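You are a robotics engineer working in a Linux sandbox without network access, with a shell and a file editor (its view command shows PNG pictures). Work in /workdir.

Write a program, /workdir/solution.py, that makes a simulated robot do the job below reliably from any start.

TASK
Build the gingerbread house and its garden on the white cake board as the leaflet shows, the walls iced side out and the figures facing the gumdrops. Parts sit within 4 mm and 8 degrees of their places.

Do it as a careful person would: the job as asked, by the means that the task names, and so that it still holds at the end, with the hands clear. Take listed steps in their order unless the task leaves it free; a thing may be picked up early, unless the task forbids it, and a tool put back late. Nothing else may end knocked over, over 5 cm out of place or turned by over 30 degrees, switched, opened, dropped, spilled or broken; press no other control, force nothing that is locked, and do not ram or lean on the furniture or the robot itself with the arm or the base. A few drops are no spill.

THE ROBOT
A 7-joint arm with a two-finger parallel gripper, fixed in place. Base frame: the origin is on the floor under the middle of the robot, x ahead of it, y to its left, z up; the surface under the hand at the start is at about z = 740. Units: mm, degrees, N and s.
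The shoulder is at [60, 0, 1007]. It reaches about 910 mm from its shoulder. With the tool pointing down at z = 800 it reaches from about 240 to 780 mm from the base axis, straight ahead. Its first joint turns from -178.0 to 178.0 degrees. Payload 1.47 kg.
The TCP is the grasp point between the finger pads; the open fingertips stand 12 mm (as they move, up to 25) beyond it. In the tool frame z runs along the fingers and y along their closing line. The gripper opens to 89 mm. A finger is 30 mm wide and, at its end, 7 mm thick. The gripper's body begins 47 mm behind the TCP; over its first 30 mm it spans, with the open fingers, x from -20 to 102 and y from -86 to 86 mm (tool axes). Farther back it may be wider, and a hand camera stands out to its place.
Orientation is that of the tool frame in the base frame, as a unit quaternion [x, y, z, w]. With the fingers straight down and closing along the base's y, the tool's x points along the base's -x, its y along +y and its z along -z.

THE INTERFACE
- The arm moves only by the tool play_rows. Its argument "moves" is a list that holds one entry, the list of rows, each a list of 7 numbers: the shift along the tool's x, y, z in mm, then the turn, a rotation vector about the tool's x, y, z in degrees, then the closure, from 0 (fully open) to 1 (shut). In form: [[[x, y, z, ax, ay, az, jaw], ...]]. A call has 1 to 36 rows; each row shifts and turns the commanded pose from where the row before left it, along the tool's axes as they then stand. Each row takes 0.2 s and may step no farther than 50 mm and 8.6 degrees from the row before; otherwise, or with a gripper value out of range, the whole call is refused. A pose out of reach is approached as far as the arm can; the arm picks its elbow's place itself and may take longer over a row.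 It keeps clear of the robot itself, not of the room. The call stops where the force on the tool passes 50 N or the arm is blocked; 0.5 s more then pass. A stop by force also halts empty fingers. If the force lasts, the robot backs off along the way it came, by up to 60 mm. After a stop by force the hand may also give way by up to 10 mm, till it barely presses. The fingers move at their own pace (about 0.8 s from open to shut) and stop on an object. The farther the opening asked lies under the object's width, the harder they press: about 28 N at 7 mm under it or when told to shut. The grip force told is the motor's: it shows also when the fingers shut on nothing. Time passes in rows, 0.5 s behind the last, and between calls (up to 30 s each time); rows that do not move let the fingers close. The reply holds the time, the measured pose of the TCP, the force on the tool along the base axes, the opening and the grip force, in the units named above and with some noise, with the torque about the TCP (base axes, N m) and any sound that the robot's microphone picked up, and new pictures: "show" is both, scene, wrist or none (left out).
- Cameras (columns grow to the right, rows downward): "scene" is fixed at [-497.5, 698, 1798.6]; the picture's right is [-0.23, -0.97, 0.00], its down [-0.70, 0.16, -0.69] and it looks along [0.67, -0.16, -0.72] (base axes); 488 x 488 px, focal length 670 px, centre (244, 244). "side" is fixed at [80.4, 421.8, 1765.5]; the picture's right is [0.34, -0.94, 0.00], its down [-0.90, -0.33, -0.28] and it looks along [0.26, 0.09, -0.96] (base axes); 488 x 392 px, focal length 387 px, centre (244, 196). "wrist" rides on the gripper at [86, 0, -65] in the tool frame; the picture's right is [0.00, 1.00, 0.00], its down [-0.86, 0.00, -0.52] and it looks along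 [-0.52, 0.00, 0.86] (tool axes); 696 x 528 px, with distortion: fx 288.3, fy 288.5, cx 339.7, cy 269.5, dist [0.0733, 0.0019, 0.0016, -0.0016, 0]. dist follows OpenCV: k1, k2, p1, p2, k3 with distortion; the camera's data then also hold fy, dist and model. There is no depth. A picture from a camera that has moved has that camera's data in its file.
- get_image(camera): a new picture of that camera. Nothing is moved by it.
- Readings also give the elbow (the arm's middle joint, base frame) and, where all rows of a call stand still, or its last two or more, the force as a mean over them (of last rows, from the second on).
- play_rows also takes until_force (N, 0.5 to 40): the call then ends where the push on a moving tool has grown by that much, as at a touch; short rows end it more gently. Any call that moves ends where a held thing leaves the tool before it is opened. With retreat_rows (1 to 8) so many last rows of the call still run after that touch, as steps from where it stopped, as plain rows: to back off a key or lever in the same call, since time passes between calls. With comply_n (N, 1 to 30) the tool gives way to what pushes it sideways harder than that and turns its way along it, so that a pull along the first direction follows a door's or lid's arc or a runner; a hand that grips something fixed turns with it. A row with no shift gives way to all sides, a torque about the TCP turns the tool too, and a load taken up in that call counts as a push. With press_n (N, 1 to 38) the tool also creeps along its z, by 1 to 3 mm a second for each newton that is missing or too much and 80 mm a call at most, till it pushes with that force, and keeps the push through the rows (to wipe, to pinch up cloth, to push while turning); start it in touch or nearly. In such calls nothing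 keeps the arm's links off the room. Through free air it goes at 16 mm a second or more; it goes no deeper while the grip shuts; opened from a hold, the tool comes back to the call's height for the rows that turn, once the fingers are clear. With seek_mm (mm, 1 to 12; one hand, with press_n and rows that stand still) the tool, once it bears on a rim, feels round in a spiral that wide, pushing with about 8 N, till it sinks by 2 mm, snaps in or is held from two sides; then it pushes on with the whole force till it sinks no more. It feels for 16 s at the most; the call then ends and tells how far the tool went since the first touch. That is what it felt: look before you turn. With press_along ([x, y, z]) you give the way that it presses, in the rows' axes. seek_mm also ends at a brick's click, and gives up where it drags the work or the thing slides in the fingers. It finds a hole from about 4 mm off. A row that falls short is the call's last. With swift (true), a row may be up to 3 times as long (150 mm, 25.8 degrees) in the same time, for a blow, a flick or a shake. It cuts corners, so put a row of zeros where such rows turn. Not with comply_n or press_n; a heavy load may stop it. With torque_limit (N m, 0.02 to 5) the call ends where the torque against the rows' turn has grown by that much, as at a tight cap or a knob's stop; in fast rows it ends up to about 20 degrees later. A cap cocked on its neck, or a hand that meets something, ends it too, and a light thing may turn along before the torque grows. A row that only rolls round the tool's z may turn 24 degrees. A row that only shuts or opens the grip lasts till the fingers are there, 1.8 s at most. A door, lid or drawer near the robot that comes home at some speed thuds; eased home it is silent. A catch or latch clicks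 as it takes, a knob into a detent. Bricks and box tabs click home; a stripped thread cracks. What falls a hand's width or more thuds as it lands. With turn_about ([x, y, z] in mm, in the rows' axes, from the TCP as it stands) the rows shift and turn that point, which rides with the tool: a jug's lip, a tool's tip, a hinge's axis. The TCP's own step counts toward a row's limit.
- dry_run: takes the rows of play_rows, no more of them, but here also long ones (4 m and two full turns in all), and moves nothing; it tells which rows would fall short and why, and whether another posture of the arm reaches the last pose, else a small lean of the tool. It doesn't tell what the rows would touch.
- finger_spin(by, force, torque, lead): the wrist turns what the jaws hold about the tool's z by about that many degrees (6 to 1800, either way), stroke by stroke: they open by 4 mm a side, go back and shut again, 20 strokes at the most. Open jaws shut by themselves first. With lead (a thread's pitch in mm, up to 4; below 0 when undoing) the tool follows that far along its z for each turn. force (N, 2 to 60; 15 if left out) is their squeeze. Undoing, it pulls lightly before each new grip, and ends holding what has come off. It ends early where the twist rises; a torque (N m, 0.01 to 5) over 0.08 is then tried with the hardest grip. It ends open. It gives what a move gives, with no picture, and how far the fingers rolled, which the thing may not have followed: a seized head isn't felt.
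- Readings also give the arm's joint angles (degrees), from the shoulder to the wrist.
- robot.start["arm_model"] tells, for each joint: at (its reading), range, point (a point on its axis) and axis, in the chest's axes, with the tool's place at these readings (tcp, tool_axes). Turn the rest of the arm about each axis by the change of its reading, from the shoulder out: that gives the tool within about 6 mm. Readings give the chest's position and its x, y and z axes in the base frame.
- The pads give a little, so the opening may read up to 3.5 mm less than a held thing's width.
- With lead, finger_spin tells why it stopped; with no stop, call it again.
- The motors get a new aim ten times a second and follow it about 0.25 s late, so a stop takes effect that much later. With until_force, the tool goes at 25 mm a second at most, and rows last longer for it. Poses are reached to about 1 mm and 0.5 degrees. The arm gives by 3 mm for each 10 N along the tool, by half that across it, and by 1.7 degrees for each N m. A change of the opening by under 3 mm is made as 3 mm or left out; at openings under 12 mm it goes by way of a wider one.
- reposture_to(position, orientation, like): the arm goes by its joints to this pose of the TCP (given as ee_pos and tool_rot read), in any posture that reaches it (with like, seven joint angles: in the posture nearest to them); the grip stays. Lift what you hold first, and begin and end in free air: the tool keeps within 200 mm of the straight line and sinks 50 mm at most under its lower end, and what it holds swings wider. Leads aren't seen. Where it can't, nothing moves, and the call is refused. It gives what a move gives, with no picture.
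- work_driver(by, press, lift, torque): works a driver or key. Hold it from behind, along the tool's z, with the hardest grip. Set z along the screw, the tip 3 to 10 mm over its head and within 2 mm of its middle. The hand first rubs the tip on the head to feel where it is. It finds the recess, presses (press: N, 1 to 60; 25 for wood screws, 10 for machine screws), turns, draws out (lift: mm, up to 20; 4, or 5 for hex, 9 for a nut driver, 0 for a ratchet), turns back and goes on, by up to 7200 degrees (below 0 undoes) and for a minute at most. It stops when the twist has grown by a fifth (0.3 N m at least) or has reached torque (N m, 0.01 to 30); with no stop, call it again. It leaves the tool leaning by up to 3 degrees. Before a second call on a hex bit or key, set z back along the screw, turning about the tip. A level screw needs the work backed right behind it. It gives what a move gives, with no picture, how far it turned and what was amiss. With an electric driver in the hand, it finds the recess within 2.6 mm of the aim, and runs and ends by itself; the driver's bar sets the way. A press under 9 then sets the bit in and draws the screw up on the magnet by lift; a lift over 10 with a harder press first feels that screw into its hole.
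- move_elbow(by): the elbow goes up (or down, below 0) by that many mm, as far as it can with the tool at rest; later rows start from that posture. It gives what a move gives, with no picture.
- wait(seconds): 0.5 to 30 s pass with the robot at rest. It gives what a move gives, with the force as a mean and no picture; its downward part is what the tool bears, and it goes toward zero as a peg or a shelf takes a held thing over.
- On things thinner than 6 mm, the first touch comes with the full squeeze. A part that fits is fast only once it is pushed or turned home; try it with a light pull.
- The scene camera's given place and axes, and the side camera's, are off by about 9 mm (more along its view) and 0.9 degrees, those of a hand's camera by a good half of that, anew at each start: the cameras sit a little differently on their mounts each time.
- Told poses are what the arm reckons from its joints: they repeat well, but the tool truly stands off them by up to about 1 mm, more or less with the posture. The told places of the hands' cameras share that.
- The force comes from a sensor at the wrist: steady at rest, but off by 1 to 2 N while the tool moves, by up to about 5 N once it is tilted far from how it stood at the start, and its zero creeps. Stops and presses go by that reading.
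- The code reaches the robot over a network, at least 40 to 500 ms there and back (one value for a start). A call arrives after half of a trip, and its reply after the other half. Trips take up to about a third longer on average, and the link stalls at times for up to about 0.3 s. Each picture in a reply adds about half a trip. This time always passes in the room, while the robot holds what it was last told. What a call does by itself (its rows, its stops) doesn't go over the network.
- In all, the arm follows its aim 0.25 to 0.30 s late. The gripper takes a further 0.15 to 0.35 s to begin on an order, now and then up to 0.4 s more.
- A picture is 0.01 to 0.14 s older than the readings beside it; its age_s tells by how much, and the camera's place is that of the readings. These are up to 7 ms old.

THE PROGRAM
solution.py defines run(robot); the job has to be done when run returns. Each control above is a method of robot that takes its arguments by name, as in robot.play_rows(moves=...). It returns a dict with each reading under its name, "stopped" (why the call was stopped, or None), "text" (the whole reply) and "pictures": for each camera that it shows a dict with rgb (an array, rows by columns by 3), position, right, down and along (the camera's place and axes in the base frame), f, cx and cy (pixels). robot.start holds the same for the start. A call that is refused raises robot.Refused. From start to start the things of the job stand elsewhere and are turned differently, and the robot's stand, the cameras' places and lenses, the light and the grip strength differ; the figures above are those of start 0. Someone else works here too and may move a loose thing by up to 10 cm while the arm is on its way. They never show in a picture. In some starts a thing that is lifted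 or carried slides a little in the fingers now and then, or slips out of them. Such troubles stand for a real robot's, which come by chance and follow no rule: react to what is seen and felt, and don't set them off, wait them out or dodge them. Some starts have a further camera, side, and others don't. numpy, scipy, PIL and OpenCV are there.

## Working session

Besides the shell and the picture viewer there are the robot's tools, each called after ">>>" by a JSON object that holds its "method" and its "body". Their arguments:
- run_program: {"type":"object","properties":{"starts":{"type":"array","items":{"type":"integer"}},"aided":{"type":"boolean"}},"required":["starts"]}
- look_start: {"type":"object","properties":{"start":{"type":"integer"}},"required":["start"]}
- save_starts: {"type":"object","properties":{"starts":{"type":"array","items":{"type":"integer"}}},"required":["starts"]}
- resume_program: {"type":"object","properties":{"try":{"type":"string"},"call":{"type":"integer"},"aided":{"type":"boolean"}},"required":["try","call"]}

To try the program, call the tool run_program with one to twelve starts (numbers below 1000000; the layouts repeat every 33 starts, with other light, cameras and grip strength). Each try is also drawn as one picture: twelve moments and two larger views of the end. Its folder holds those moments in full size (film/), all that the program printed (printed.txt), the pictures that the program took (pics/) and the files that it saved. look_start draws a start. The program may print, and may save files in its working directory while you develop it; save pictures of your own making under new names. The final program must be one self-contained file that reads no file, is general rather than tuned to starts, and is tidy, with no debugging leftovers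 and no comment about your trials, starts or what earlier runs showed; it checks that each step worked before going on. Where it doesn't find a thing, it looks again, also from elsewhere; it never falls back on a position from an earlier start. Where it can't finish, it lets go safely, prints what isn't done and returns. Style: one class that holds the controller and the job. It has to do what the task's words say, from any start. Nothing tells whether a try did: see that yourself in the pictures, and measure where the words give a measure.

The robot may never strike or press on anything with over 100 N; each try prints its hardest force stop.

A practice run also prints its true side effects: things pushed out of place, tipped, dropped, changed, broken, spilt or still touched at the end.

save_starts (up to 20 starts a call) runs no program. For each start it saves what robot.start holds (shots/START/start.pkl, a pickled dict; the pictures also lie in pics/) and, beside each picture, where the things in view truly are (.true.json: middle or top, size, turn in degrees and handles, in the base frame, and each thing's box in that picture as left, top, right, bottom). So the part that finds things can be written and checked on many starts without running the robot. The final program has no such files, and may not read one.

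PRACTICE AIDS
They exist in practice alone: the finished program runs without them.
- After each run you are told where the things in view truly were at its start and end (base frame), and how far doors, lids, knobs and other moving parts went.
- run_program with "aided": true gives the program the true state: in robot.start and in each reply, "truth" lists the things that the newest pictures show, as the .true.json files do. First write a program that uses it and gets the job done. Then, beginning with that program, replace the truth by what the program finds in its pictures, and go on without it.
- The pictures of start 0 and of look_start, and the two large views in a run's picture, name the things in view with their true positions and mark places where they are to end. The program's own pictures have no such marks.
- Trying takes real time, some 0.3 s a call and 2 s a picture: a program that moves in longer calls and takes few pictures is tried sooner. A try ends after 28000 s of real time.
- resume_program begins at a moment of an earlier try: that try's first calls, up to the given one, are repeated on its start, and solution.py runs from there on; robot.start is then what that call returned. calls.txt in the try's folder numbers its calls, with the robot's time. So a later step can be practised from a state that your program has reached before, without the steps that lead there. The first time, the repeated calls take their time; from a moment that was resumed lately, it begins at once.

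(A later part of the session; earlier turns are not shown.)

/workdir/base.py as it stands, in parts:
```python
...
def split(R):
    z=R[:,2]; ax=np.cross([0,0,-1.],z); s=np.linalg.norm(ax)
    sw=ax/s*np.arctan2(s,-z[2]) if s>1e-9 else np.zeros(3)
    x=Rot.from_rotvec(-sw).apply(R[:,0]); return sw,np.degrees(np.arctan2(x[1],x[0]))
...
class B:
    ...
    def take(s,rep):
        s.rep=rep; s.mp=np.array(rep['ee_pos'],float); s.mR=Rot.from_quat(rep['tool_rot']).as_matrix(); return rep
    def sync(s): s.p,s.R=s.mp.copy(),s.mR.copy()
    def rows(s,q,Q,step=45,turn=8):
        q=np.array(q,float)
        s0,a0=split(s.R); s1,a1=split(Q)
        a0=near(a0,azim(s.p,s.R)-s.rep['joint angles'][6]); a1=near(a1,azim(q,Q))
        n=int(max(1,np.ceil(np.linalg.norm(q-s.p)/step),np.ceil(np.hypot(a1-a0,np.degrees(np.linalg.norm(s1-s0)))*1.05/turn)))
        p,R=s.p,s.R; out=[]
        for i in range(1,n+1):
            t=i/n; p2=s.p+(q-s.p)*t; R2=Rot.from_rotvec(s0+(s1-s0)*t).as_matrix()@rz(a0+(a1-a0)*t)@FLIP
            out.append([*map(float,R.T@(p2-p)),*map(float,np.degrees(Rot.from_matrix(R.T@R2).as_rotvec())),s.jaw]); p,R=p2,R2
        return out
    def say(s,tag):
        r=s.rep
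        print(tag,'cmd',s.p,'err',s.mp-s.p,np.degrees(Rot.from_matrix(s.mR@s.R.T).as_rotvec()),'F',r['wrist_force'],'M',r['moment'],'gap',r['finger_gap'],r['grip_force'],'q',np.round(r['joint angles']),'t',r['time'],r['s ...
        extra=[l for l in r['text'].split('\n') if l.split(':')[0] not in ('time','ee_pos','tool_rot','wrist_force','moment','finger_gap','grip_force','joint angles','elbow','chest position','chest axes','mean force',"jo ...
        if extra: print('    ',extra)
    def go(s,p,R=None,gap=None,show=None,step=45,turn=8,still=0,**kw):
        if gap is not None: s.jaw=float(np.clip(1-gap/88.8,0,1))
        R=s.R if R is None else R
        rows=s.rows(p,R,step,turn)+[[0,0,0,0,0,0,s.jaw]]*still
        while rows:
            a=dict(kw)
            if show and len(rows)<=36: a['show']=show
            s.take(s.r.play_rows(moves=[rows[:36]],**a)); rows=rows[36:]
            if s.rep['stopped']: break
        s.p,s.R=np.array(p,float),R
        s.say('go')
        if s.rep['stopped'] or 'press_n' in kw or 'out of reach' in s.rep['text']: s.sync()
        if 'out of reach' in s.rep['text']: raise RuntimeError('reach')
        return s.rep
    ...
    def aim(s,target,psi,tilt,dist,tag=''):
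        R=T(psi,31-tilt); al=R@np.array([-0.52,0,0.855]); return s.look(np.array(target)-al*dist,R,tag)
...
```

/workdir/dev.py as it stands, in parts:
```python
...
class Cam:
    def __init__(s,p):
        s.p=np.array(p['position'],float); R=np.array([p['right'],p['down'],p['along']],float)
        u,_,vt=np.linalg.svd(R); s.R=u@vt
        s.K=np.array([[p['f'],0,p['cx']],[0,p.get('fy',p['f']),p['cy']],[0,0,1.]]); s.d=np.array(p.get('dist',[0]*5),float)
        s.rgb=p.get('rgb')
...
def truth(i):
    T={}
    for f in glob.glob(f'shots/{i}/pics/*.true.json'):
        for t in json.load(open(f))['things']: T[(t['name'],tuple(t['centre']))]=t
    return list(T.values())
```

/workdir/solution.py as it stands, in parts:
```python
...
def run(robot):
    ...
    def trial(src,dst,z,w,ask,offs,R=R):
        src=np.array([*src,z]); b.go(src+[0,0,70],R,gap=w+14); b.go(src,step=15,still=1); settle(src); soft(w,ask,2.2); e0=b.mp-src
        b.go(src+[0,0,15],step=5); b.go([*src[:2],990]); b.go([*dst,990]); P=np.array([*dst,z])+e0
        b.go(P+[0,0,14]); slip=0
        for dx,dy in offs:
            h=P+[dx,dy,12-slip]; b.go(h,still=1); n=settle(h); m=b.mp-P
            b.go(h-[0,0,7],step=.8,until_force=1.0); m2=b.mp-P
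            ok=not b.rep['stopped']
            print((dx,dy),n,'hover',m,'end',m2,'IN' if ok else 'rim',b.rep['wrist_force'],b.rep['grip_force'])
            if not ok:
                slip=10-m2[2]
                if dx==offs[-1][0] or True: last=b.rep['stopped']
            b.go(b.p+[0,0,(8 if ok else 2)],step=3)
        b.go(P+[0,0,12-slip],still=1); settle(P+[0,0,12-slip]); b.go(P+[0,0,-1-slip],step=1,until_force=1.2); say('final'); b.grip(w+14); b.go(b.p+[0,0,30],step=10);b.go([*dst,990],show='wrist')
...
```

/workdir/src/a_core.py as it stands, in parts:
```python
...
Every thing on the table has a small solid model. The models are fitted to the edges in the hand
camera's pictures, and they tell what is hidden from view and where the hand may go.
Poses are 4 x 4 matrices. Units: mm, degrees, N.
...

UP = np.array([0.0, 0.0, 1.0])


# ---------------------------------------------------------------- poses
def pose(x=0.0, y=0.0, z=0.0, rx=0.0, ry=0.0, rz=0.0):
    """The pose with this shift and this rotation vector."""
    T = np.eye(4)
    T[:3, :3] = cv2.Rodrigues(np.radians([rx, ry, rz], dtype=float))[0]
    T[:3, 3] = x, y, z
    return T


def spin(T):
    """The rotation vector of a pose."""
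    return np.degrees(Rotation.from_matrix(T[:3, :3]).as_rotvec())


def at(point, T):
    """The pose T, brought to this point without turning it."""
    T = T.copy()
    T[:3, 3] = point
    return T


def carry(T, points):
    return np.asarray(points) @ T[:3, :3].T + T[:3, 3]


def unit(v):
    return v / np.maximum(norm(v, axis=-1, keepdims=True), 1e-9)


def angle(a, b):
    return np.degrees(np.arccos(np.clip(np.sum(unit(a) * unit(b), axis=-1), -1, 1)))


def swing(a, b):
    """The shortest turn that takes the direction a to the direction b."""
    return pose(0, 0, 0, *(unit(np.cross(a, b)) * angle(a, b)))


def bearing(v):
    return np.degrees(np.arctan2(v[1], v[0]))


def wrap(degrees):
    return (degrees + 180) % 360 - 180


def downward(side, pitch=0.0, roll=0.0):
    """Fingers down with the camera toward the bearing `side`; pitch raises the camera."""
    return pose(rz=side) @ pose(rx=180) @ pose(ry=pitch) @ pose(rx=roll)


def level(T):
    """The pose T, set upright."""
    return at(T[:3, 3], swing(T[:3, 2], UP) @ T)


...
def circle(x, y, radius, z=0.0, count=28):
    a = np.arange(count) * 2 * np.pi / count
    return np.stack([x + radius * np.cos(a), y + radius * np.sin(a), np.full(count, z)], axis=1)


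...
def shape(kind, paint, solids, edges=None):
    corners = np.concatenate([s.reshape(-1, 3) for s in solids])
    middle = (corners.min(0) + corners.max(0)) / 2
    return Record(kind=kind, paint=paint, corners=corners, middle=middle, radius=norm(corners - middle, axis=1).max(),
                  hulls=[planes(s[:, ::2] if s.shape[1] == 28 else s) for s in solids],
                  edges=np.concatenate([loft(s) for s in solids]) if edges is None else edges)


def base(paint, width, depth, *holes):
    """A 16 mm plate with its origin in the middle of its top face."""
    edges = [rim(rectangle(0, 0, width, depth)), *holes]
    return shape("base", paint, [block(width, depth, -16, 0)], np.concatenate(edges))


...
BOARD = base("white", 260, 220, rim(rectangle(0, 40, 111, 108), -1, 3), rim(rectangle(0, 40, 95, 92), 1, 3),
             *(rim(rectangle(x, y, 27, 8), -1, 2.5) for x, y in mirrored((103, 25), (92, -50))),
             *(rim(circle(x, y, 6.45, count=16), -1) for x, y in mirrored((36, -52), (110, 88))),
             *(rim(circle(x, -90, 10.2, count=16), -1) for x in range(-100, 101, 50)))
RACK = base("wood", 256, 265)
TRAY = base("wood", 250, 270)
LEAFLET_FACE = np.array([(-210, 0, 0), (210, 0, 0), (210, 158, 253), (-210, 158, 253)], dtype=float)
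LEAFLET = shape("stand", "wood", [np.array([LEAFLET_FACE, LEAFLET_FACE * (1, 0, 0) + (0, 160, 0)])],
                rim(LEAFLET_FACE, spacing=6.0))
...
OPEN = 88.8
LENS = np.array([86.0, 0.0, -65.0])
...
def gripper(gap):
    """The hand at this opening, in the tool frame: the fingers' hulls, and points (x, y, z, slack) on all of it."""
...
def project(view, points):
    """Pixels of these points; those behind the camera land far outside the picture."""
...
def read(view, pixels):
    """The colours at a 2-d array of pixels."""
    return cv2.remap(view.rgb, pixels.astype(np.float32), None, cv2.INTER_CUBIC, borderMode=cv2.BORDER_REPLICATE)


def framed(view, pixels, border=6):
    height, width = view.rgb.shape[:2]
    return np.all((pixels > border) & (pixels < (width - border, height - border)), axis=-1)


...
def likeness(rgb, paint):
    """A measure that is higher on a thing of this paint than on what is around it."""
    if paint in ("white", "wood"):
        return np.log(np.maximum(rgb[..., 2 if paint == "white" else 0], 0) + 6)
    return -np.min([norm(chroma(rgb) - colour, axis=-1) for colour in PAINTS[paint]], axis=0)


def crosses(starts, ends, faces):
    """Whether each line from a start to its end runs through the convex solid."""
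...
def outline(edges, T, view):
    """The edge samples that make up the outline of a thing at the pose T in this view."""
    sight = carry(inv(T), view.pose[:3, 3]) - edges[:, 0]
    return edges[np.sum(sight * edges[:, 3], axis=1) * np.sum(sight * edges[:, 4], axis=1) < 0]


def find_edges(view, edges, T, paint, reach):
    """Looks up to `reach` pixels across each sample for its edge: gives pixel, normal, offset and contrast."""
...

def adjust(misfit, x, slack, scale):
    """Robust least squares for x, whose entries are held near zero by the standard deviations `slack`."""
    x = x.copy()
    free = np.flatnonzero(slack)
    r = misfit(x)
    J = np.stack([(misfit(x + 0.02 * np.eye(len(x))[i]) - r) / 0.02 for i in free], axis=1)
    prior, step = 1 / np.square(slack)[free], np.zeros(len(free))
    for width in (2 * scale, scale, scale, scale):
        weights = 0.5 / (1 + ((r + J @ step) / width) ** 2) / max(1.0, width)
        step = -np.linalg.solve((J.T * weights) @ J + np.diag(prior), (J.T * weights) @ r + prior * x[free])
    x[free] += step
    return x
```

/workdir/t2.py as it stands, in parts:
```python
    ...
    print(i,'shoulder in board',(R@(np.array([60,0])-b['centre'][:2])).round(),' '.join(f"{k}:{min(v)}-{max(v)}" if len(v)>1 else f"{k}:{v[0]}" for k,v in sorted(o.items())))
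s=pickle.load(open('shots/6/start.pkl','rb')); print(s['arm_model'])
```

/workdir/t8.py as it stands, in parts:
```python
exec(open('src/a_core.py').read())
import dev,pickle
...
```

View /workdir/v/a.png

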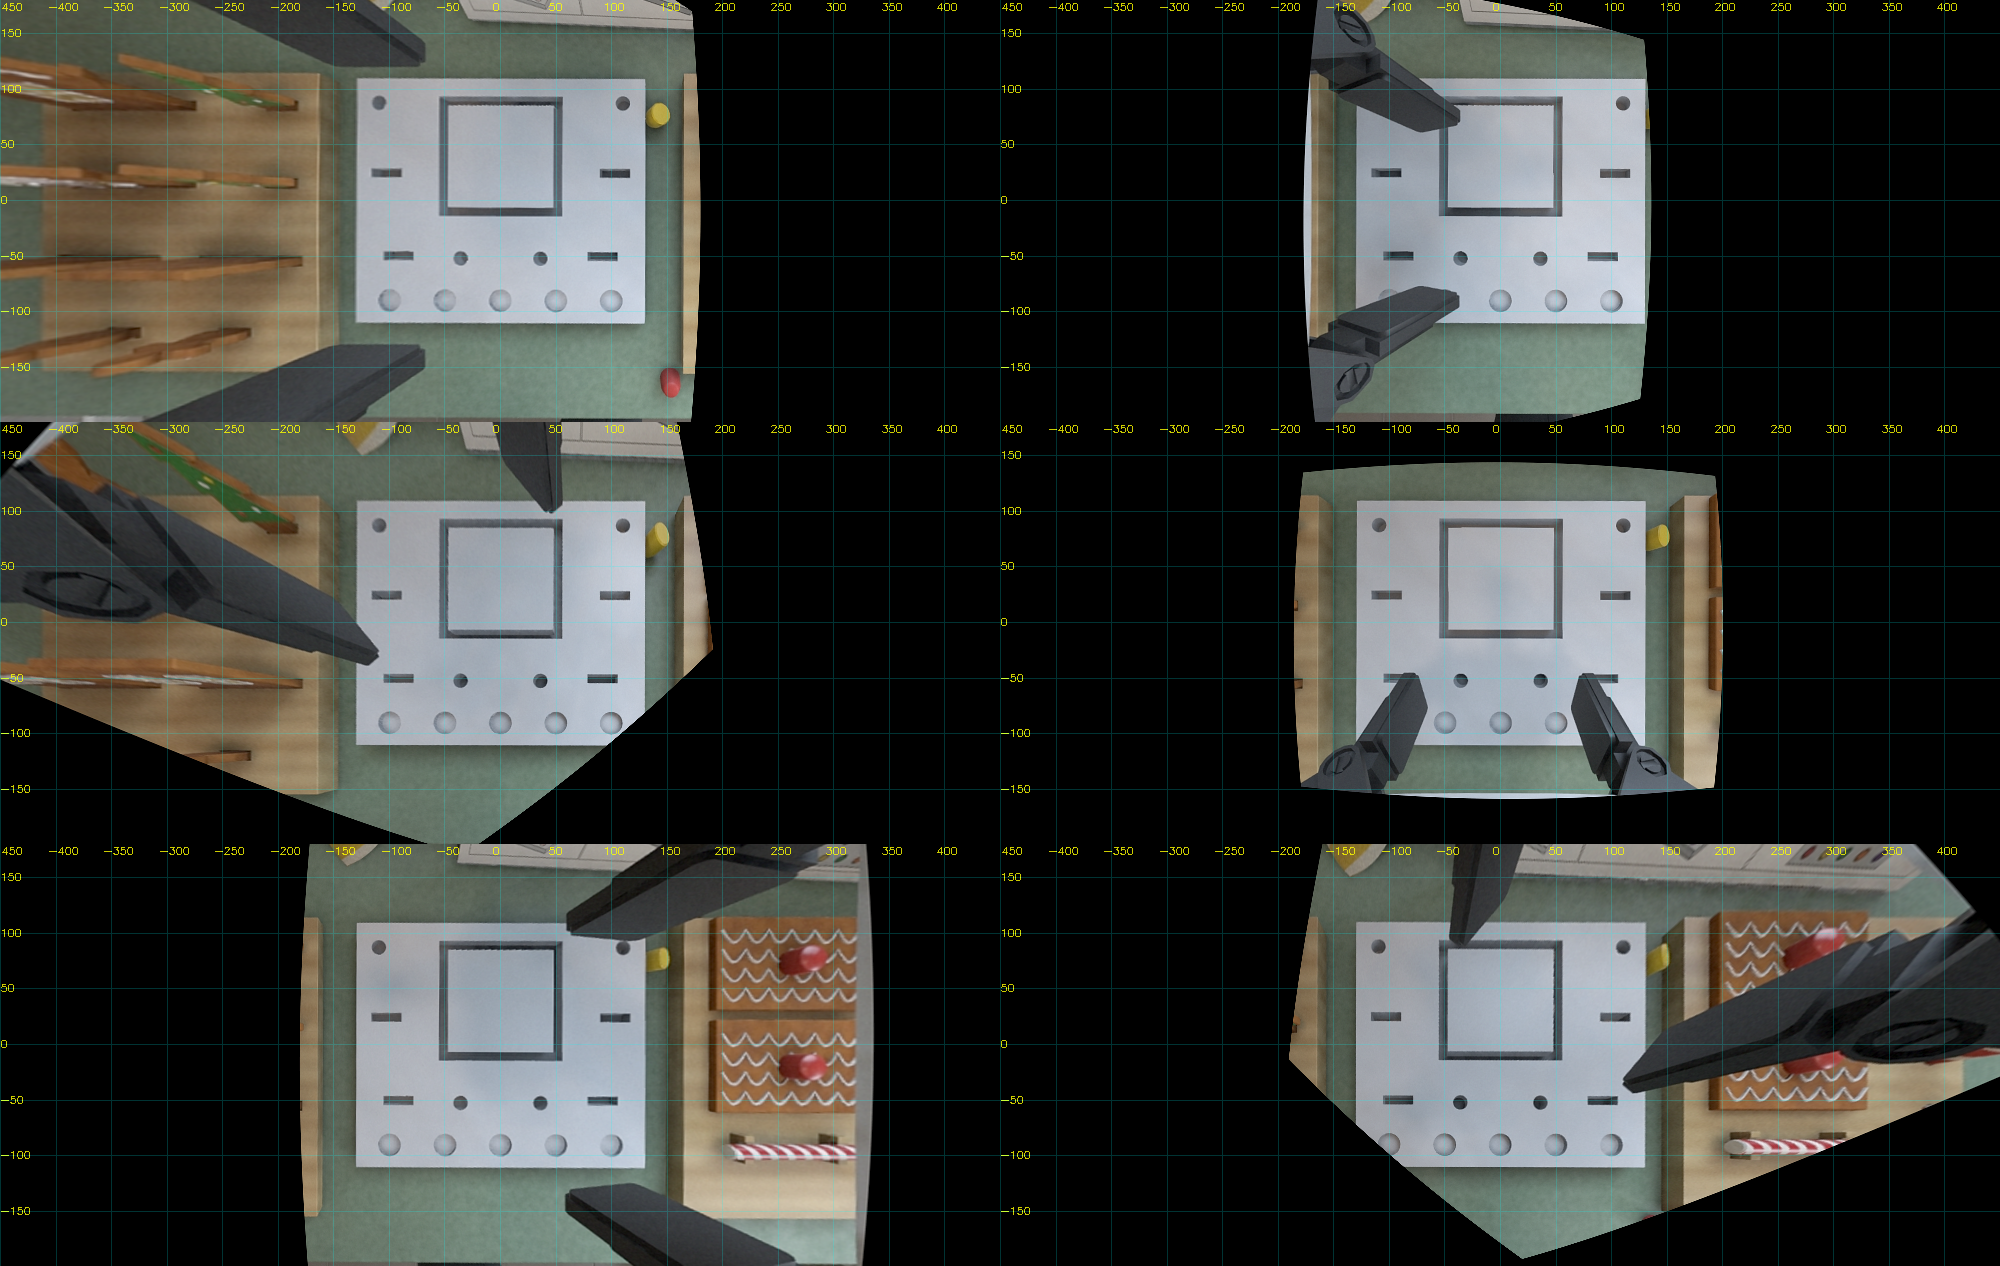

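```bash
cd /workdir; python - <<'EOF'
s=open('src/a_core.py').read()
s=s.replace('RACK = base("wood", 256, 265)\nTRAY = base("wood", 250, 270)\n','TRAY = base("wood", 250, 270)\n')
s+='''

def cheapest(options, surcharge, limit=400):
    """The best of the (cost, option) pairs once each has had its surcharge added, or None."""
    best, least = None, np.inf
    for cost, option in sorted(options, key=lambda pair: pair[0]):
        if cost >= least or (limit <= 0 and best is not None):
            break
        limit -= 1
        total = cost + surcharge(option)
        if total < least:
            best, least = option, total
    return best


def leg(start, end, twist, step=40.0, turn=7.5):
    """The poses from start to end; the hand rolls by `twist` on the way."""
    lean, other = (spin(swing(-UP, T[:3, 2])) for T in (start, end))
    first = side_of(start)
    count = int(max(norm((end - start)[:3, 3]) / step, np.hypot(twist, norm(other - lean)) / turn)) + 1
    return [pose(*(start + t * (end - start))[:3, 3], *(lean + t * (other - lean))) @ downward(first + t * twist)
            for t in np.arange(1, count + 1) / count]


def side_of(T):
    """The bearing of the hand's camera, with the hand's lean taken out."""
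    return bearing((swing(T[:3, 2], -UP) @ T)[:3, 0])
'''
open('src/a_core.py','w').write(s)
EOF
cat > src/b_ctl.py <<'EOF'


class Builder:
    """The controller and the job."""

    def __init__(self, robot):
        self.robot = robot
        self.shoulder = np.add(robot.start["chest position"], robot.start["arm_model"]["point"][1])
        self.table = 740.0
        self.floor = self.table + 275      # the hand stays above this; it is lowered once the table is mapped
        self.lens_error = np.eye(4)        # the hand camera's true pose within its told pose
        self.gains = {}                    # each camera's white balance
        self.things = []
        self.held = self.hold = None       # the thing in the fingers, and its pose in the tool frame
        self.gap = OPEN                    # the opening asked for
        self.note(robot.start)
        self.aim = self.tool               # the commanded pose
        self.board = self.add("board", BOARD)
        self.rack = self.add("rack", TRAY)
        self.tray = self.add("tray", TRAY)
        self.leaflet = self.add("leaflet", LEAFLET)

    # ------------------------------------------------------------ the model of the table

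    def add(self, name, form, goals=(), paint=None):
        thing = Record(name=name, shape=form, goals=goals, paint=paint or form.paint, pose=None, on=None)
        self.things.append(thing)
        return thing

    def put(self, thing, T):
        """Sets the pose of a thing (None: unknown); what stands on it goes along."""
        for other in self.things:
            if other.on is thing and other.pose is not None and T is not None:
                self.put(other, T @ inv(thing.pose) @ other.pose)
        thing.pose = T
        if T is not None:
            corners = carry(T, thing.shape.corners)
            thing.low, thing.high = corners.min(0), corners.max(0)
            thing.hulls = [faces @ inv(T) for faces in thing.shape.hulls]

    def known(self, *but):
        return [t for t in self.things if t.pose is not None and not any(t is other for other in but)]

    @staticmethod
    def middle(thing):
        return carry(thing.pose, thing.shape.middle)

    def hidden(self, points, eye, thing=None, view=None):
        """Which points are out of sight from the eye, or seen against something of the thing's own paint."""
        out = np.zeros(len(points), bool)
        beyond = points + 150 * unit(points - eye)
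        for other in self.known(thing):
            alike = thing is not None and other.paint == thing.paint != "wood"
            margin = -1.0 if other.shape.kind == "base" else 1.5
            for faces in other.hulls:
                out |= crosses(beyond if alike else points, eye, faces - (0, 0, 0, margin))
        if view is not None:
            back = inv(view.tool)
            for faces in gripper(round(view.gap)).hulls:
                out |= crosses(points, eye, faces @ back - (0, 0, 0, 1.5))
        return out

    def clearance(self, T, gap, but=(), load=None):
        """The least distance (up to 25 mm) from the hand and its load to the things on the table."""
        points = gripper(round(gap)).points
        if load is not None:
            points = np.concatenate([points, np.insert(load, 3, 0, axis=1)])
        arm = self.posture(T)
        slack = np.append(points[:, 3], [60] * 5)
        points = np.concatenate([carry(T, points[:, :3]), np.linspace(arm.wrist, arm.elbow, 5)])
        least = min(25.0, np.min(points[:, 2] - slack) - self.floor)
        low, high = (points - slack[:, None]).T.copy(), (points + slack[:, None]).T.copy()
        for thing in self.known(self.held, *but):
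            near = np.all((low < thing.high[:, None] + least) & (high > thing.low[:, None] - least), axis=0)
            if near.any():
                for faces in thing.hulls:
                    least = min(least, np.min((points[near] @ faces[:, :3].T + faces[:, 3]).max(1) - slack[near]))
        return least

    # ------------------------------------------------------------ the arm

    def posture(self, T):
        """The arm's shape for this tool pose, with the elbow up."""
        z = T[:3, 2]
        hub = T[:3, 3] - 247 * z - self.shoulder
        level_axis = unit(np.cross(UP, hub))
        forearm = unit(hub) + 0.3 * np.cross(level_axis, unit(hub))
        for _ in range(3):
            offset = unit(forearm - (forearm @ z) * z)
            wrist = hub - 76 * offset
            span = norm(wrist)
            along = wrist / span
            below = unit(along * along[2] - UP)
            dip = np.arccos(min(1.0, (span ** 2 + 351.2 ** 2 - 297.7 ** 2) / (2 * 351.2 * span)))
            forearm = np.cos(dip + 0.2225) * along + np.sin(dip + 0.2225) * below
        return Record(span=span, bend=angle(forearm, z), roll=angle(np.cross(forearm, z), level_axis),
                      twist=angle(offset, T[:3, 0]), wrist=self.shoulder + wrist,
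                      elbow=self.shoulder + wrist - 351.2 * (np.cos(dip) * along + np.sin(dip) * below))

    def strain(self, T):
        """The cost of a tool pose: zero where it is easy for the arm, infinite where the arm can't take it."""
        arm = self.posture(T)
        excess = ((arm.span - 600) / 42, (230 - arm.span) / 70, (35 - arm.bend) / 23, (arm.bend - 125) / 30,
                  (arm.roll - 55) / 45, (arm.twist - 120) / 42, (abs(self.twist(T)) - 125) / 40)
        return np.inf if max(excess) > 1 else 2 * sum(max(0, e) ** 2 for e in excess)

    def twist(self, T):
        """How far the hand is rolled from the middle of the last joint's range."""
        twist = wrap(side_of(T) - bearing(T[:3, 3] - 247 * T[:3, 2] - self.shoulder))
        if T is self.aim:
            return wrap(twist + self.reply["joint angles"][6]) - self.reply["joint angles"][6]
        return twist

    def path(self, waypoints, step=40.0, turn=7.5):
        poses, start = [], self.aim
        for end in waypoints:
            roll = self.twist(end) - self.twist(start)
            poses += leg(start, end, roll + wrap(side_of(end) - side_of(start) - roll), step, turn)
            start = end
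        return poses

    def note(self, reply):
        self.reply = reply
        self.tool = pose(*reply["ee_pos"], *Rotation.from_quat(reply["tool_rot"]).as_rotvec(degrees=True))
        if self.held is not None:
            self.put(self.held, self.tool @ self.hold)

    def play(self, poses, **options):
        """Runs through the poses. Gives False where a wanted touch ended the move early."""
        jaw = 1 - self.gap / OPEN
        steps = [inv(a) @ b for a, b in zip([self.aim] + poses, poses)]
        rows = [[*map(float, step[:3, 3]), *map(float, spin(step)), float(jaw)] for step in steps]
        show = options.pop("show", "none")
        for first in range(0, len(rows), 36):
            last = first + 36 >= len(rows)
            self.note(self.robot.play_rows(moves=[rows[first:first + 36]], show=show if last else "none", **options))
            self.calls += 1  #D
            if self.reply["stopped"] or "out of reach" in self.reply["text"]:
                self.aim = self.tool
                if "until_force" not in options or not self.reply["stopped"]: self.log("STOP", self.reply["stopped"], self.extra())  #D
                if "until_force" in options and self.reply["stopped"]:
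                    return False
                raise RuntimeError(f"a move was cut short: {self.reply['stopped'] or 'out of reach'}")
            if self.extra(): self.log("TEXT", self.extra())  #D
        error = inv(poses[-1]) @ self.tool
        if norm(error[:3, 3]) > 2.5: self.log("OFF", error[:3, 3], spin(error), self.reply["joint angles"])  #D
        self.aim = poses[-1] @ pose(*(0.6 * error[:3, 3]), *(0.6 * spin(error)))
        return True

    def move(self, *waypoints, step=40.0, rest=1, **options):
        poses = self.path(waypoints, step)
        return self.play(poses + poses[-1:] * rest, **options)

    def within_reach(self, T):
        """The pose, drawn toward the robot as far as the arm needs."""
        for _ in range(30):
            if self.posture(T).span < 630:
                break
            T = pose(*(10 * unit((self.shoulder - T[:3, 3]) * (1, 1, 0)))) @ T
        return T

    def travel(self, goal, **options):
        """Goes to the goal by the lowest way that stays clear of everything."""
        load = None if self.held is None else carry(self.hold, self.held.shape.edges[::3, 0])
        wanted = min(20.0, *(self.clearance(T, self.gap, load=load) - 0.5 for T in (self.aim, goal)))
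        top = max(self.aim[2, 3], goal[2, 3])
        best, widest = None, -np.inf
        for rise in (None, 0, 30, 60, 100, 150, 200, 250):
            way = [goal] if rise is None else [self.within_reach(at((*T[:2, 3], top + rise), T))
                                               for T in (self.aim, goal)] + [goal]
            room = 0.0
            for T in self.path(way, 15.0):
                ends = min(norm((T - end)[:3, 3]) for end in (self.aim, goal))
                room = min(room, self.clearance(T, self.gap, load=load) - min(20.0, wanted + ends / 6),
                           643 - self.posture(T).span)
                if room < widest:
                    break
            if room > widest:
                best, widest = way, room
            if room == 0:
                break
        if widest < 0: self.log("tight way", widest, wanted)  #D
        if widest < -15:
            raise RuntimeError("there is no clear way")
        self.move(*best, **options)

    def raise_elbow(self):
        if self.posture(self.tool).elbow[2] - self.reply["elbow"][2] > 12:
            self.log("elbow", self.reply["joint angles"])  #D
            self.note(self.robot.move_elbow(by=200))
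            self.log("elbow", self.reply["joint angles"], self.extra())  #D
            self.aim = self.tool

    def set_gap(self, gap):
        self.gap = gap
        self.play([self.aim])

    # ------------------------------------------------------------ seeing

    def view(self, camera, picture):
        told = np.eye(4)
        u, _, v = np.linalg.svd(np.transpose([picture["right"], picture["down"], picture["along"]]))
        told[:3, :3], told[:3, 3] = u @ v, picture["position"]
        lens = np.array([[picture["f"], 0, picture["cx"]], [0, picture.get("fy", picture["f"]), picture["cy"]], [0, 0, 1]])
        self.shots += 1  #D
        return Record(camera=camera, told=told, pose=told @ self.lens_error if camera == "wrist" else told,
                      number=self.calls, picture=picture,  #D
                      lens=lens, dist=np.array(picture.get("dist", np.zeros(5)), float), tool=self.tool,
                      gap=self.reply["finger_gap"],
                      rgb=(picture["rgb"] * self.gains.get(camera, 1.0)).astype(np.float32))

    def snap(self, camera="wrist"):
        return self.view(camera, self.robot.get_image(camera=camera)["pictures"][camera])

    def view_from(self, T):
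        self.travel(T, rest=2, show="wrist")
        return self.view("wrist", self.reply["pictures"]["wrist"])

    def look(self, point, distance, toward=UP, like=None, earlier=(), thing=None):
        """A picture of the point from about this distance and direction, and from elsewhere than the earlier views."""
        like = self.aim if like is None else like
        spots = [(u, v) for u in (0, -0.35, 0.35, -0.7, 0.7) for v in (-0.15, -0.5)]
        sights = unit(np.array([(-0.52 - 0.855 * v, u, 0.855 - 0.52 * v) for u, v in spots]))
        options = []
        for R in [like] + [downward(side, *lean) for side in range(0, 360, 30)
                           for lean in ((0, 0), (20, 0), (35, 0), (-15, 0), (10, 22), (10, -22))]:
            turning = norm(spin(inv(like) @ R)) / 70
            for (u, v), sight in zip(spots, sights @ R[:3, :3].T):
                cost = turning + 2 * u * u + abs(v) + angle(-sight, toward) / 20
                cost += sum(max(0, 35 - angle(sight, point - view.pose[:3, 3])) / 8 for view in earlier)
                options += [(cost + 2.5 * (far - 1), at(point - sight * distance * far - R[:3, :3] @ LENS, R))
                            for far in (1, 1.3, 1.7, 2.3)]

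        def surcharge(T):
            strain = self.strain(T)
            if strain == np.inf or self.clearance(T, self.gap) < 16:
                return np.inf
            return strain + 4 * self.hidden(np.array([point + UP]), carry(T, LENS), thing)[0]

        best = cheapest(options, surcharge)
        if best is None:
            raise RuntimeError("there is no place to look from")
        return self.view_from(best)

    def match(self, thing, T, view, reach):
        """The thing's visible edge samples, and where the picture shows them."""
        edges = outline(thing.shape.edges, T, view)
        points = carry(T, edges[:, 0])
        edges = edges[framed(view, project(view, points)) & ~self.hidden(points, view.pose[:3, 3], thing, view)]
        if not len(edges):
            return None
        pixels, normal, offset, contrast = find_edges(view, edges, T, thing.paint, reach)
        good = contrast > 0.08
        return Record(view=view, points=edges[good, 0], normal=normal[good], count=len(edges),
                      pixels=(pixels + normal * offset[:, None])[good], hits=np.sum(good & (abs(offset) < 1)))

    def fit(self, thing, views, slack, start=None, reach=6):
        """Fits a thing to the views, within the slack along and about its own axes. Gives its pose and a score to 1."""
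        start = thing.pose if start is None else start
        x, score = np.zeros(6), 0.0
        for reach in (reach, (reach + 2) // 2 + 1, 3, 2, 2):
            found = [m for view in views if (m := self.match(thing, start @ pose(*x), view, reach))]
            if sum(len(m.points) for m in found) < 10:
                return start, 0.0
            score = sum(m.hits for m in found) / (sum(m.count for m in found) + 5)
            x = adjust(lambda x: np.concatenate([misfit(m, m.view, start @ pose(*x)) for m in found]),
                       x, np.array(slack, float), reach / 5)
        self.draw(thing, start @ pose(*x), found, x, score)  #D
        return start @ pose(*x), score

    def sweep(self, thing, views, around, radius, turns, step):
        """Tries every shift within the radius and each of these turns about the vertical; gives the best poses."""
        inner = int(radius / step)
        outer = inner + int(norm(thing.shape.corners, axis=1).max() / step) + 2
        ground = around[:2, 3] + step * np.moveaxis(np.mgrid[-outer:outer + 1, -outer:outer + 1], 0, 2)

        @functools.lru_cache(maxsize=None)
        def slopes(number, height):
            pixels = project(views[number], np.insert(ground, 2, height, axis=2))
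            tone = cv2.GaussianBlur(likeness(read(views[number], pixels), thing.paint).astype(np.float32), (0, 0), 0.8)
            slope = np.array(np.gradient(tone))
            return slope / (norm(slope, axis=0) + 0.05) * framed(views[number], pixels, 2)

        results = []
        for turn in turns:
            T = at(around[:3, 3], pose(rz=turn) @ around)
            total, count = np.zeros((2 * inner + 1, 2 * inner + 1), np.float32), 0
            for number, view in enumerate(views):
                edges = outline(thing.shape.edges, T, view)
                edges = edges[::len(edges) // 130 + 1]
                points = carry(T, edges[:, 0])
                normals = np.cross(points - view.pose[:3, 3], edges[:, 1] @ T[:3, :3].T)
                normals = unit(normals[:, :2] * np.sum(normals * (edges[:, 2] @ T[:3, :3].T), axis=1)[:, None])
                cells = np.round((points[:, :2] - around[:2, 3]) / step).astype(int) + outer
                for (i, j), height, (a, b) in zip(cells, points[:, 2], normals.astype(np.float32)):
                    slope = slopes(number, 2 * round(height / 2))[:, i - inner:i + inner + 1, j - inner:j + inner + 1]
                    total -= a * slope[0] + b * slope[1]
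                count += len(edges)
            best = np.unravel_index(np.argmax(total), total.shape)
            results.append((total.max() / count, pose(*(np.subtract(best, inner) * step)) @ T))
        return [T for _, T in sorted(results, key=lambda result: -result[0])]

    def search(self, thing, views, around, radius, turns, step, slack=FLAT):
        """Sweeps for a thing and fits the likeliest poses. Gives the best pose and its score."""
        return max((self.fit(thing, views, slack, T) for T in self.sweep(thing, views, around, radius, turns, step)[:3]),
                   key=lambda result: result[1])

    # ------------------------------------------------------------ the survey

    def find_board(self):
        """Finds the board in the fixed cameras' pictures, else by panning the hand camera over the table."""
        ahead = pose(*(self.shoulder[:2] + (380, 0)), self.table + 16)
        guesses = [self.search(self.board, [self.view(camera, picture)], ahead, 620, range(0, 360, 3), 5)
                   for camera, picture in self.robot.start["pictures"].items()]
        self.log("guesses", [(T[:2, 3], round(bearing(T[:3, 0])), round(s, 2)) for T, s in guesses])  #D
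        places = [T[:3, 3] for T, _ in sorted(guesses, key=lambda guess: -guess[1])]
        places += [carry(pose(rz=turn), ahead[:3, 3]) for turn in (0, 45, -45, 90, -90)]
        self.move(self.within_reach(at((*self.aim[:2, 3], max(self.aim[2, 3], self.floor + 45)), self.aim)))
        for place in places:
            view = self.look(place, 380, like=downward(bearing(place - self.shoulder), 15))
            T, score = self.search(self.board, [view], pose(*place), 250, range(0, 360, 3), 4, (9, 9, 9, 1, 1, 5))
            self.log("board", T[:3, 3], bearing(T[:3, 0]), score)  #D
            if score > 0.55:
                self.put(self.board, T)
                return view
        raise RuntimeError("the board was not found")

    def find_stands(self, views):
        """Finds the leaflet behind the board, the rack to its left and the tray to its right."""
        for thing, place, seen in ((self.leaflet, (175, 170, -16), (175, 190, 0)),
                                   (self.tray, (290, -20, 0), (290, -20, 0)), (self.rack, (-290, -20, 0), (-290, -20, 0))):
            around, own = level(self.board.pose) @ pose(*place), []
            for attempt in range(4):
                own.append(self.look(carry(self.board.pose, seen), 380, earlier=own))
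                T, score = self.search(thing, views + own, around, 150, np.arange(-25, 26, 2), 4, (9, 9, 4, 0, 0, 5))
                self.log(thing.name, (inv(self.board.pose) @ T)[:3, 3], bearing((inv(self.board.pose) @ T)[:3, 0]), score)  #D
                if score > 0.4:
                    break
            else:
                raise RuntimeError(f"the {thing.name} was not found")
            self.put(thing, T)
            views += own

    def calibrate(self):
        """Finds how the hand camera truly sits, from views of the board all round."""
        centre = self.board.pose[:3, 3]
        out = bearing(centre - self.shoulder)
        views = []
        for side, pitch, distance in ((115, 0, 215), (60, 30, 190), (10, -10, 240), (-50, 25, 190), (-115, 0, 215),
                                      (-90, 30, 200)):
            like = downward(out + side, pitch)
            views.append(self.look(centre, distance, toward=like[:3, :3] @ (0.39, 0, -0.92), like=like))
        start, x = level(self.board.pose), np.zeros(12)

        def seen(view, x):
            return Record(**{**vars(view), "pose": view.told @ pose(*x[6:])})

        for reach in (12, 8, 5, 3, 2, 2):
            found = [m for view in views if (m := self.match(self.board, start @ pose(*x[:6]), seen(view, x), reach))]
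            x = adjust(lambda x: np.concatenate([misfit(m, seen(m.view, x), start @ pose(*x[:6])) for m in found]),
                       x, np.array((9, 9, 9, 0, 0, 3, 6, 6, 6, 1, 1, 1.0)), reach / 5)
        self.log("calibration", x, [round(m.hits / m.count, 2) for m in found])  #D
        if sum(m.hits for m in found) < 0.6 * sum(m.count for m in found):
            return False
        self.lens_error = pose(*x[6:])
        self.put(self.board, start @ pose(*x[:6]))
        self.floor = self.table = self.board.pose[2, 3] - 16
        top = carry(self.board.pose, np.insert(np.mgrid[-120:121:8, -100:101:8].reshape(2, -1).T, 2, 0, axis=1))
        white = np.median(np.concatenate([read(view, project(seen(view, x), top)[None])[0] for view in views]), axis=0)
        self.gains["wrist"] = white[1] / white
        self.log("white", white, self.board.pose[:3, 3], bearing(self.board.pose[:3, 0]))  #D
        return True
EOF
python - <<'EOF'
s=open('/workdir/src/a_core.py').read()
s=s.replace('''def adjust(misfit, x, slack, scale):''','''def misfit(found, view, T):
    """How many pixels each edge sample of a thing at the pose T lies off the edge that was found for it."""
    return np.sum((project(view, carry(T, found.points)) - found.pixels) * found.normal, axis=1)


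def adjust(errors, x, slack, scale):''').replace('r = misfit(x)','r = errors(x)').replace('(misfit(x + 0.02','(errors(x + 0.02')
s=s.replace('UP = np.array([0.0, 0.0, 1.0])\n','UP = np.array([0.0, 0.0, 1.0])\nFLAT = (9, 9, 0, 0, 0, 5)      # the slack of a fit for a thing that lies flat\n')
open('/workdir/src/a_core.py','w').write(s)
EOF
cat > src/z_debug.py <<'EOF'


import pickle, time, os  #D
np.set_printoptions(suppress=True, precision=2, linewidth=220, legacy="1.25")  #D
def _log(self, *a):  #D
    print(f"[{self.calls} {self.reply['time']:.0f}s]", *[round(float(x), 2) if isinstance(x, (float, np.floating)) else x for x in a])  #D
def _extra(self):  #D
    return [l for l in self.reply['text'].split('\n') if l.split(':')[0] not in ('time','ee_pos','tool_rot','wrist_force','moment','finger_gap','grip_force','joint angles','elbow','chest position','chest axes','mean force',"joints allow a turn about the tool's z of")]  #D
def _draw(self, thing, T, found, x, score):  #D
    self.fits.append(dict(call=self.calls, name=thing.name, T=T, x=x, score=score, views=[dict(number=m.view.number, camera=m.view.camera, pose=m.view.pose, lens=m.view.lens, dist=m.view.dist, tool=m.view.tool, gap=m.view.gap, count=m.count, pixels=m.pixels.astype('f4'), model=project(m.view, carry(T, outline(thing.shape.edges, T, m.view)[:, 0])).astype('f4')) for m in found]))  #D
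def _dump(self):  #D
    pickle.dump(dict(fits=self.fits, gains=self.gains, lens_error=self.lens_error, kept=self.kept, things={t.name: t.pose for t in self.things}), open('dump.pkl', 'wb'))  #D
    print("cpu", round(time.process_time() - _t0), "calls", self.calls, "shots", self.shots)  #D
Builder.log, Builder.extra, Builder.draw, Builder.dump, Builder.calls, Builder.shots, Builder.fits, Builder.kept = _log, _extra, _draw, _dump, 0, 0, [], []  #D
_t0 = time.process_time()  #D
EOF
cat > t9.py <<'EOF'
import sys
src=''.join(open(f'src/{n}.py').read() for n in ('a_core','b_ctl','z_debug')); exec(src)
import dev
for i in range(33):
    st=pickle.load(open(f'shots/{i}/start.pkl','rb')); b=Builder(Record(start=st))
    t=[t for t in dev.truth(i) if 'board' in t['name']][0]; t0=time.time()
    ahead = pose(*(b.shoulder[:2] + (380, 0)), b.table + 16)
    out=[]
    for cam,p in st['pictures'].items():
        T,s=b.search(b.board,[b.view(cam,p)],ahead,620,range(0,360,3),5)
        out.append((cam,round(norm(T[:2,3]-t['centre'][:2])),round(wrap(bearing(T[:3,0])-t['yaw'])),round(s,2)))
    a=b.posture(b.tool)
    print(i,out,round(time.time()-t0,1),np.round([a.bend,a.roll,a.twist]),np.round(st['joint angles'][4:]),a.elbow-st['elbow'])
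EOF
timeout 550 python t9.py
```

```text
0 [('scene', 11, -1, 0.9), ('wrist', 5, 0, 0.54), ('side', 6, 0, 0.92)] 2.5 [ 67.   0. 152.] [   0.   67. -152.] [ 0.18 -0.49  0.01]
1 [('scene', 31, 0, 0.72), ('wrist', 3, 1, 0.46), ('side', 24, 0, 0.9)] 2.6 [ 79.   0. 167.] [ 37.  93. 134.] [ -93.75 -169.98   66.75]
2 [('scene', 18, 1, 0.93), ('wrist', 3, 0, 0.51), ('side', 4, 0, 0.47)] 2.5 [ 65.   0. 171.] [ 47.  86. 131.] [ -91.57 -209.58  103.43]
3 [('scene', 26, -1, 0.84), ('wrist', 7, 0, 0.51), ('side', 8, 0, 0.92)] 2.8 [ 74.   0. 121.] [   1.   74. -122.] [ 3.16 -2.58  0.25]
4 [('scene', 10, 0, 0.94), ('wrist', 9, 0, 0.5), ('side', 14, 0, 0.95)] 2.7 [ 73.   0. 137.] [   0.   73. -137.] [ 0.53  0.01 -0.29]
5 [('scene', 11, 0, 0.95), ('wrist', 3, 0, 0.56), ('side', 639, -1, 0.25)] 2.7 [ 84.   0. 156.] [ -17.   87. -139.] [-55.37  89.19  15.97]
6 [('scene', 12, 1, 0.71), ('wrist', 7, 0, 0.61), ('side', 12, 0, 0.96)] 2.7 [ 76.   0. 151.] [  3.  76. 149.] [ -7.83 -13.27   0.05]
7 [('scene', 16, 1, 0.92), ('wrist', 11, -1, 0.59), ('side', 2, 0, 0.96)] 3.1 [ 73.   0. 164.] [ -34.   84. -134.] [-82.58 157.43  55.85]
8 [('scene', 17, 0, 0.95), ('wrist', 6, 0, 0.99), ('side', 4, 0, 0.81)] 3.9 [ 79.   0. 114.] [   1.   80. -115.] [ 5.34 -2.2   0.72]
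9 [('scene', 17, 1, 0.9), ('wrist', 5, 1, 0.99), ('side', 3, -1, 0.9)] 3.5 [ 81.   0. 125.] [   0.   81. -125.] [ 1.26 -0.26 -0.06]
10 [('scene', 16, -1, 0.91), ('wrist', 16, 0, 0.46), ('side', 5, 0, 0.92)] 4.2 [ 81.   0. 153.] [  -0.   81. -153.] [-0.42  0.67  0.4 ]
11 [('scene', 12, 1, 0.87), ('wrist', 7, 0, 0.58), ('side', 8, 0, 0.84)] 4.3 [ 81.   0. 159.] [ -19.   85. -140.] [-60.98 105.87  21.25]
12 [('scene', 1, 0, 0.91), ('wrist', 4, 0, 0.93), ('side', 12, 0, 0.95)] 4.2 [ 81.   0. 104.] [  -0.   81. -104.] [-1.13  0.63  0.07]
13 [('scene', 33, 0, 0.81), ('wrist', 6, 0, 0.88), ('side', 7, -1, 0.66)] 3.3 [ 68.   0. 180.] [ 52.  96. 136.] [ -82.06 -242.36  135.62]
14 [('scene', 12, 1, 0.81), ('wrist', 9, 0, 0.55), ('side', 6, 0, 0.44)] 3.5 [ 69.   0. 156.] [ -17.   72. -142.] [-42.62  76.87  12.11]
15 [('scene', 20, 0, 0.81), ('wrist', 13, 0, 0.44), ('side', 6, 0, 0.96)] 2.6 [ 72.   0. 136.] [  0.  72. 136.] [-0.09 -0.04  0.31]
16 [('scene', 7, 0, 0.67), ('wrist', 2, 0, 0.38), ('side', 8, 0, 0.46)] 2.6 [ 66.   0. 133.] [   0.   66. -133.] [ 0.41 -0.57  0.65]
17 [('scene', 23, 0, 0.94), ('wrist', 4, 0, 0.98), ('side', 12, 0, 0.92)] 2.5 [ 80.   0. 115.] [  -0.   80. -114.] [-1.92  0.6   0.42]
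18 [('scene', 20, 1, 0.67), ('wrist', 294, -1, 0.31), ('side', 11, -1, 0.92)] 2.5 [ 67.   0. 162.] [ -32.   76. -135.] [-71.37 140.03  43.27]
19 [('scene', 8, 0, 0.94), ('wrist', 12, 0, 0.45), ('side', 2, 0, 0.93)] 2.8 [ 77.   0. 126.] [   0.   77. -126.] [ 0.61 -0.75 -0.64]
20 [('scene', 8, 0, 0.89), ('wrist', 9, 0, 0.45), ('side', 5, 0, 0.94)] 2.5 [ 83.   0. 155.] [ -15.   85. -140.] [-45.31  71.89  11.32]
21 [('scene', 9, 0, 0.93), ('wrist', 4, 0, 0.52), ('side', 3, 0, 0.67)] 2.5 [ 75.   0. 171.] [ 40.  91. 136.] [ -87.84 -187.31   77.89]
22 [('scene', 5, 0, 0.99), ('wrist', 4, 0, 0.45), ('side', 16, 1, 0.5)] 3.1 [ 69.   0. 170.] [ -32.   79. -143.] [-53.99 148.4   45.68]
23 [('scene', 13, 0, 0.95), ('wrist', 7, 0, 0.9), ('side', 11, 0, 0.96)] 3.4 [ 82.   0. 137.] [ -1.  82. 138.] [3.75 4.55 0.38]
24 [('scene', 16, 0, 0.91), ('wrist', 1, 0, 0.89), ('side', 15, 1, 0.89)] 2.9 [ 80.   0. 102.] [   0.   80. -102.] [ 0.23 -0.13 -0.22]
25 [('scene', 31, -1, 0.91), ('wrist', 7, 0, 0.98), ('side', 2, 0, 0.93)] 2.7 [81.  0. 91.] [  0.  81. -91.] [-0.62 -0.32  0.3 ]
26 [('scene', 16, 1, 0.9), ('wrist', 9, 0, 0.94), ('side', 18, 0, 0.86)] 2.8 [ 69.   0. 114.] [  -0.   68. -113.] [-1.03  0.27 -0.53]
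27 [('scene', 21, 1, 0.95), ('wrist', 4, 0, 0.99), ('side', 9, 0, 0.97)] 2.6 [ 75.   0. 177.] [ -38.   91. -146.] [-52.   214.68  81.22]
28 [('scene', 38, 0, 0.88), ('wrist', 5, 0, 0.89), ('side', 10, 0, 0.99)] 2.6 [ 76.   0. 171.] [ -32.   85. -143.] [-60.42 154.78  48.16]
29 [('scene', 12, 0, 0.89), ('wrist', 6, 0, 0.98), ('side', 6, 0, 0.97)] 2.6 [ 82.   0. 171.] [ -32.   93. -139.] [-78.75 169.56  54.57]
30 [('scene', 11, 0, 0.96), ('wrist', 8, 1, 0.89), ('side', 5, 0, 0.97)] 2.5 [ 73.   0. 133.] [   0.   73. -134.] [ 1.86 -2.37  0.33]
31 [('scene', 22, -1, 0.96), ('wrist', 5, -1, 0.96), ('side', 9, 0, 0.95)] 2.5 [ 75.   0. 128.] [   0.   75. -128.] [ 0.82 -0.4   0.46]
32 [('scene', 39, 1, 0.88), ('wrist', 7, 1, 0.79), ('side', 6, 0, 0.48)] 2.5 [ 76.   0. 121.] [   0.   76. -121.] [0.23 0.14 0.11]
```

```bash
cd /workdir; cat > src/x_survey.py <<'EOF'

    def job(self):
        views = [self.find_board()]
        self.find_stands(views)
        self.floor = self.table + 135
        self.raise_elbow()
        self.calibrate()
        for name, form, x, y in (("back gable", GABLE, -42, 105), ("door gable", GABLE, -42, 35), ("wall1", WALL, -64, -35), ("wall2", WALL, 64, -35), ("tree1", TREE, 92, 105), ("tree2", TREE, 92, 35), ("man", MAN, 50, -100), ("snowman", SNOWMAN, -50, -100)):
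            t = self.add(name, form); self.put(t, self.rack.pose @ pose(x, y, -10)); t.on = self.rack
        for k, y in enumerate((105, 57, 9, -39)):
            t = self.add(f"post{k}", POST); self.put(t, self.tray.pose @ pose(95, y, -11)); t.on = self.tray
        t = self.add("ridge", RIDGE); self.put(t, self.tray.pose @ pose(-40, -71, 12, ry=90)); t.on = self.tray
        self.floor = self.table + 50
        for b in (self.rack, self.tray):
            vs = []
            for k in range(2): vs.append(self.look(b.pose[:3, 3], 280, earlier=vs))
            T, s = self.fit(b, vs, (9, 9, 1, 0, 0, 5), reach=10); self.put(b, T); self.log(b.name, s, (inv(self.board.pose) @ T)[:3, 3])
            for t in self.things:
                if t.on is b and t.name in ("door gable", "wall1", "tree2", "man", "snowman", "post3", "ridge"):
                    vs = []
                    for d in ((0, -1, .7), (.7, -.5, 1), (-.5, .3, 1)):
                        vs.append(self.look(self.middle(t), 130 + t.shape.radius * .6, toward=b.pose[:3, :3] @ d, earlier=vs, thing=t))
                    T, s = self.fit(t, vs, (3, 3, 2, 3, 2, 3)); self.log(t.name, s, T[:3, 3], spin(inv(t.pose) @ T), (inv(b.pose) @ T)[:3, 3]); self.put(t, T)
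        for p in ((150, 80), (150, -120), (420, -120), (420, 80)):
            self.kept.append(("over", self.look(carry(self.board.pose, (*p, 0)), 260)))
            self.kept[-1][1].rgb = None


def run(robot):
    b = Builder(robot)
    try:
        b.job()
    finally:
        b.dump()
EOF
cat > build.py <<'EOF'
import sys,re
job=sys.argv[1]; final=len(sys.argv)>2
s=''.join(open(f'src/{n}.py').read() for n in ('a_core','b_ctl',job)+(() if final else ('z_debug',)))
if final: s=''.join(l for l in s.splitlines(True) if not l.rstrip().endswith('#D'))
open('solution.py','w').write(s); compile(s,'s','exec'); print(len(s.splitlines()),'lines')
EOF
cat > show.py <<'EOF'
"""show.py run name-filter [max] : draws the fits"""
import sys,pickle,glob,cv2,numpy as np
run=glob.glob(f'runs/{sys.argv[1]}*')[0]; d=pickle.load(open(run+'/dump.pkl','rb'))
flt=sys.argv[2].split(','); lo,hi=(map(int,sys.argv[3].split('-')) if len(sys.argv)>3 else (0,1e9)); S=int(sys.argv[4]) if len(sys.argv)>4 else 400
tiles=[]
for f in d['fits']:
    if not any(k in f['name'] for k in flt) or not lo<=f['call']<=hi: continue
    for v in f['views']:
        im=cv2.imread(f"{run}/pics/{v['number']:03d}_{v['camera']}.png")
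        if im is None: print('no',v['number']); continue
        m=v['model']; m=m[(m[:,0]>0)&(m[:,1]>0)&(m[:,0]<im.shape[1])&(m[:,1]<im.shape[0])]
        c=(m.min(0)+m.max(0))/2; h=max((m.max(0)-m.min(0)).max()/2*1.15,30); k=S/2/h
        M=np.array([[k,0,S/2-k*c[0]],[0,k,S/2-k*c[1]]]); t=cv2.warpAffine(im,M,(S,S),flags=cv2.INTER_CUBIC); t=(255*(t/255.)**.75).astype('u1')
        for pts,col in ((m,(255,255,0)),(v['pixels'],(255,0,255))):
            for p in (pts-c)*k+S/2: cv2.circle(t,(int(p[0]*8),int(p[1]*8)),6,col,-1,cv2.LINE_AA,3)
        cv2.putText(t,f"{f['name']} c{f['call']} v{v['number']} {f['score']:.2f}",(3,14),0,.5,(0,255,255)); tiles.append(t)
print(len(tiles)); n=1600//S; tiles=tiles[:n*n]; tiles+=[tiles[0]*0]*(-len(tiles)%n)
cv2.imwrite('v/a.png',np.vstack([np.hstack(tiles[i:i+n]) for i in range(0,len(tiles),n)]))
EOF
python build.py x_survey
```

```text
764 lines
```

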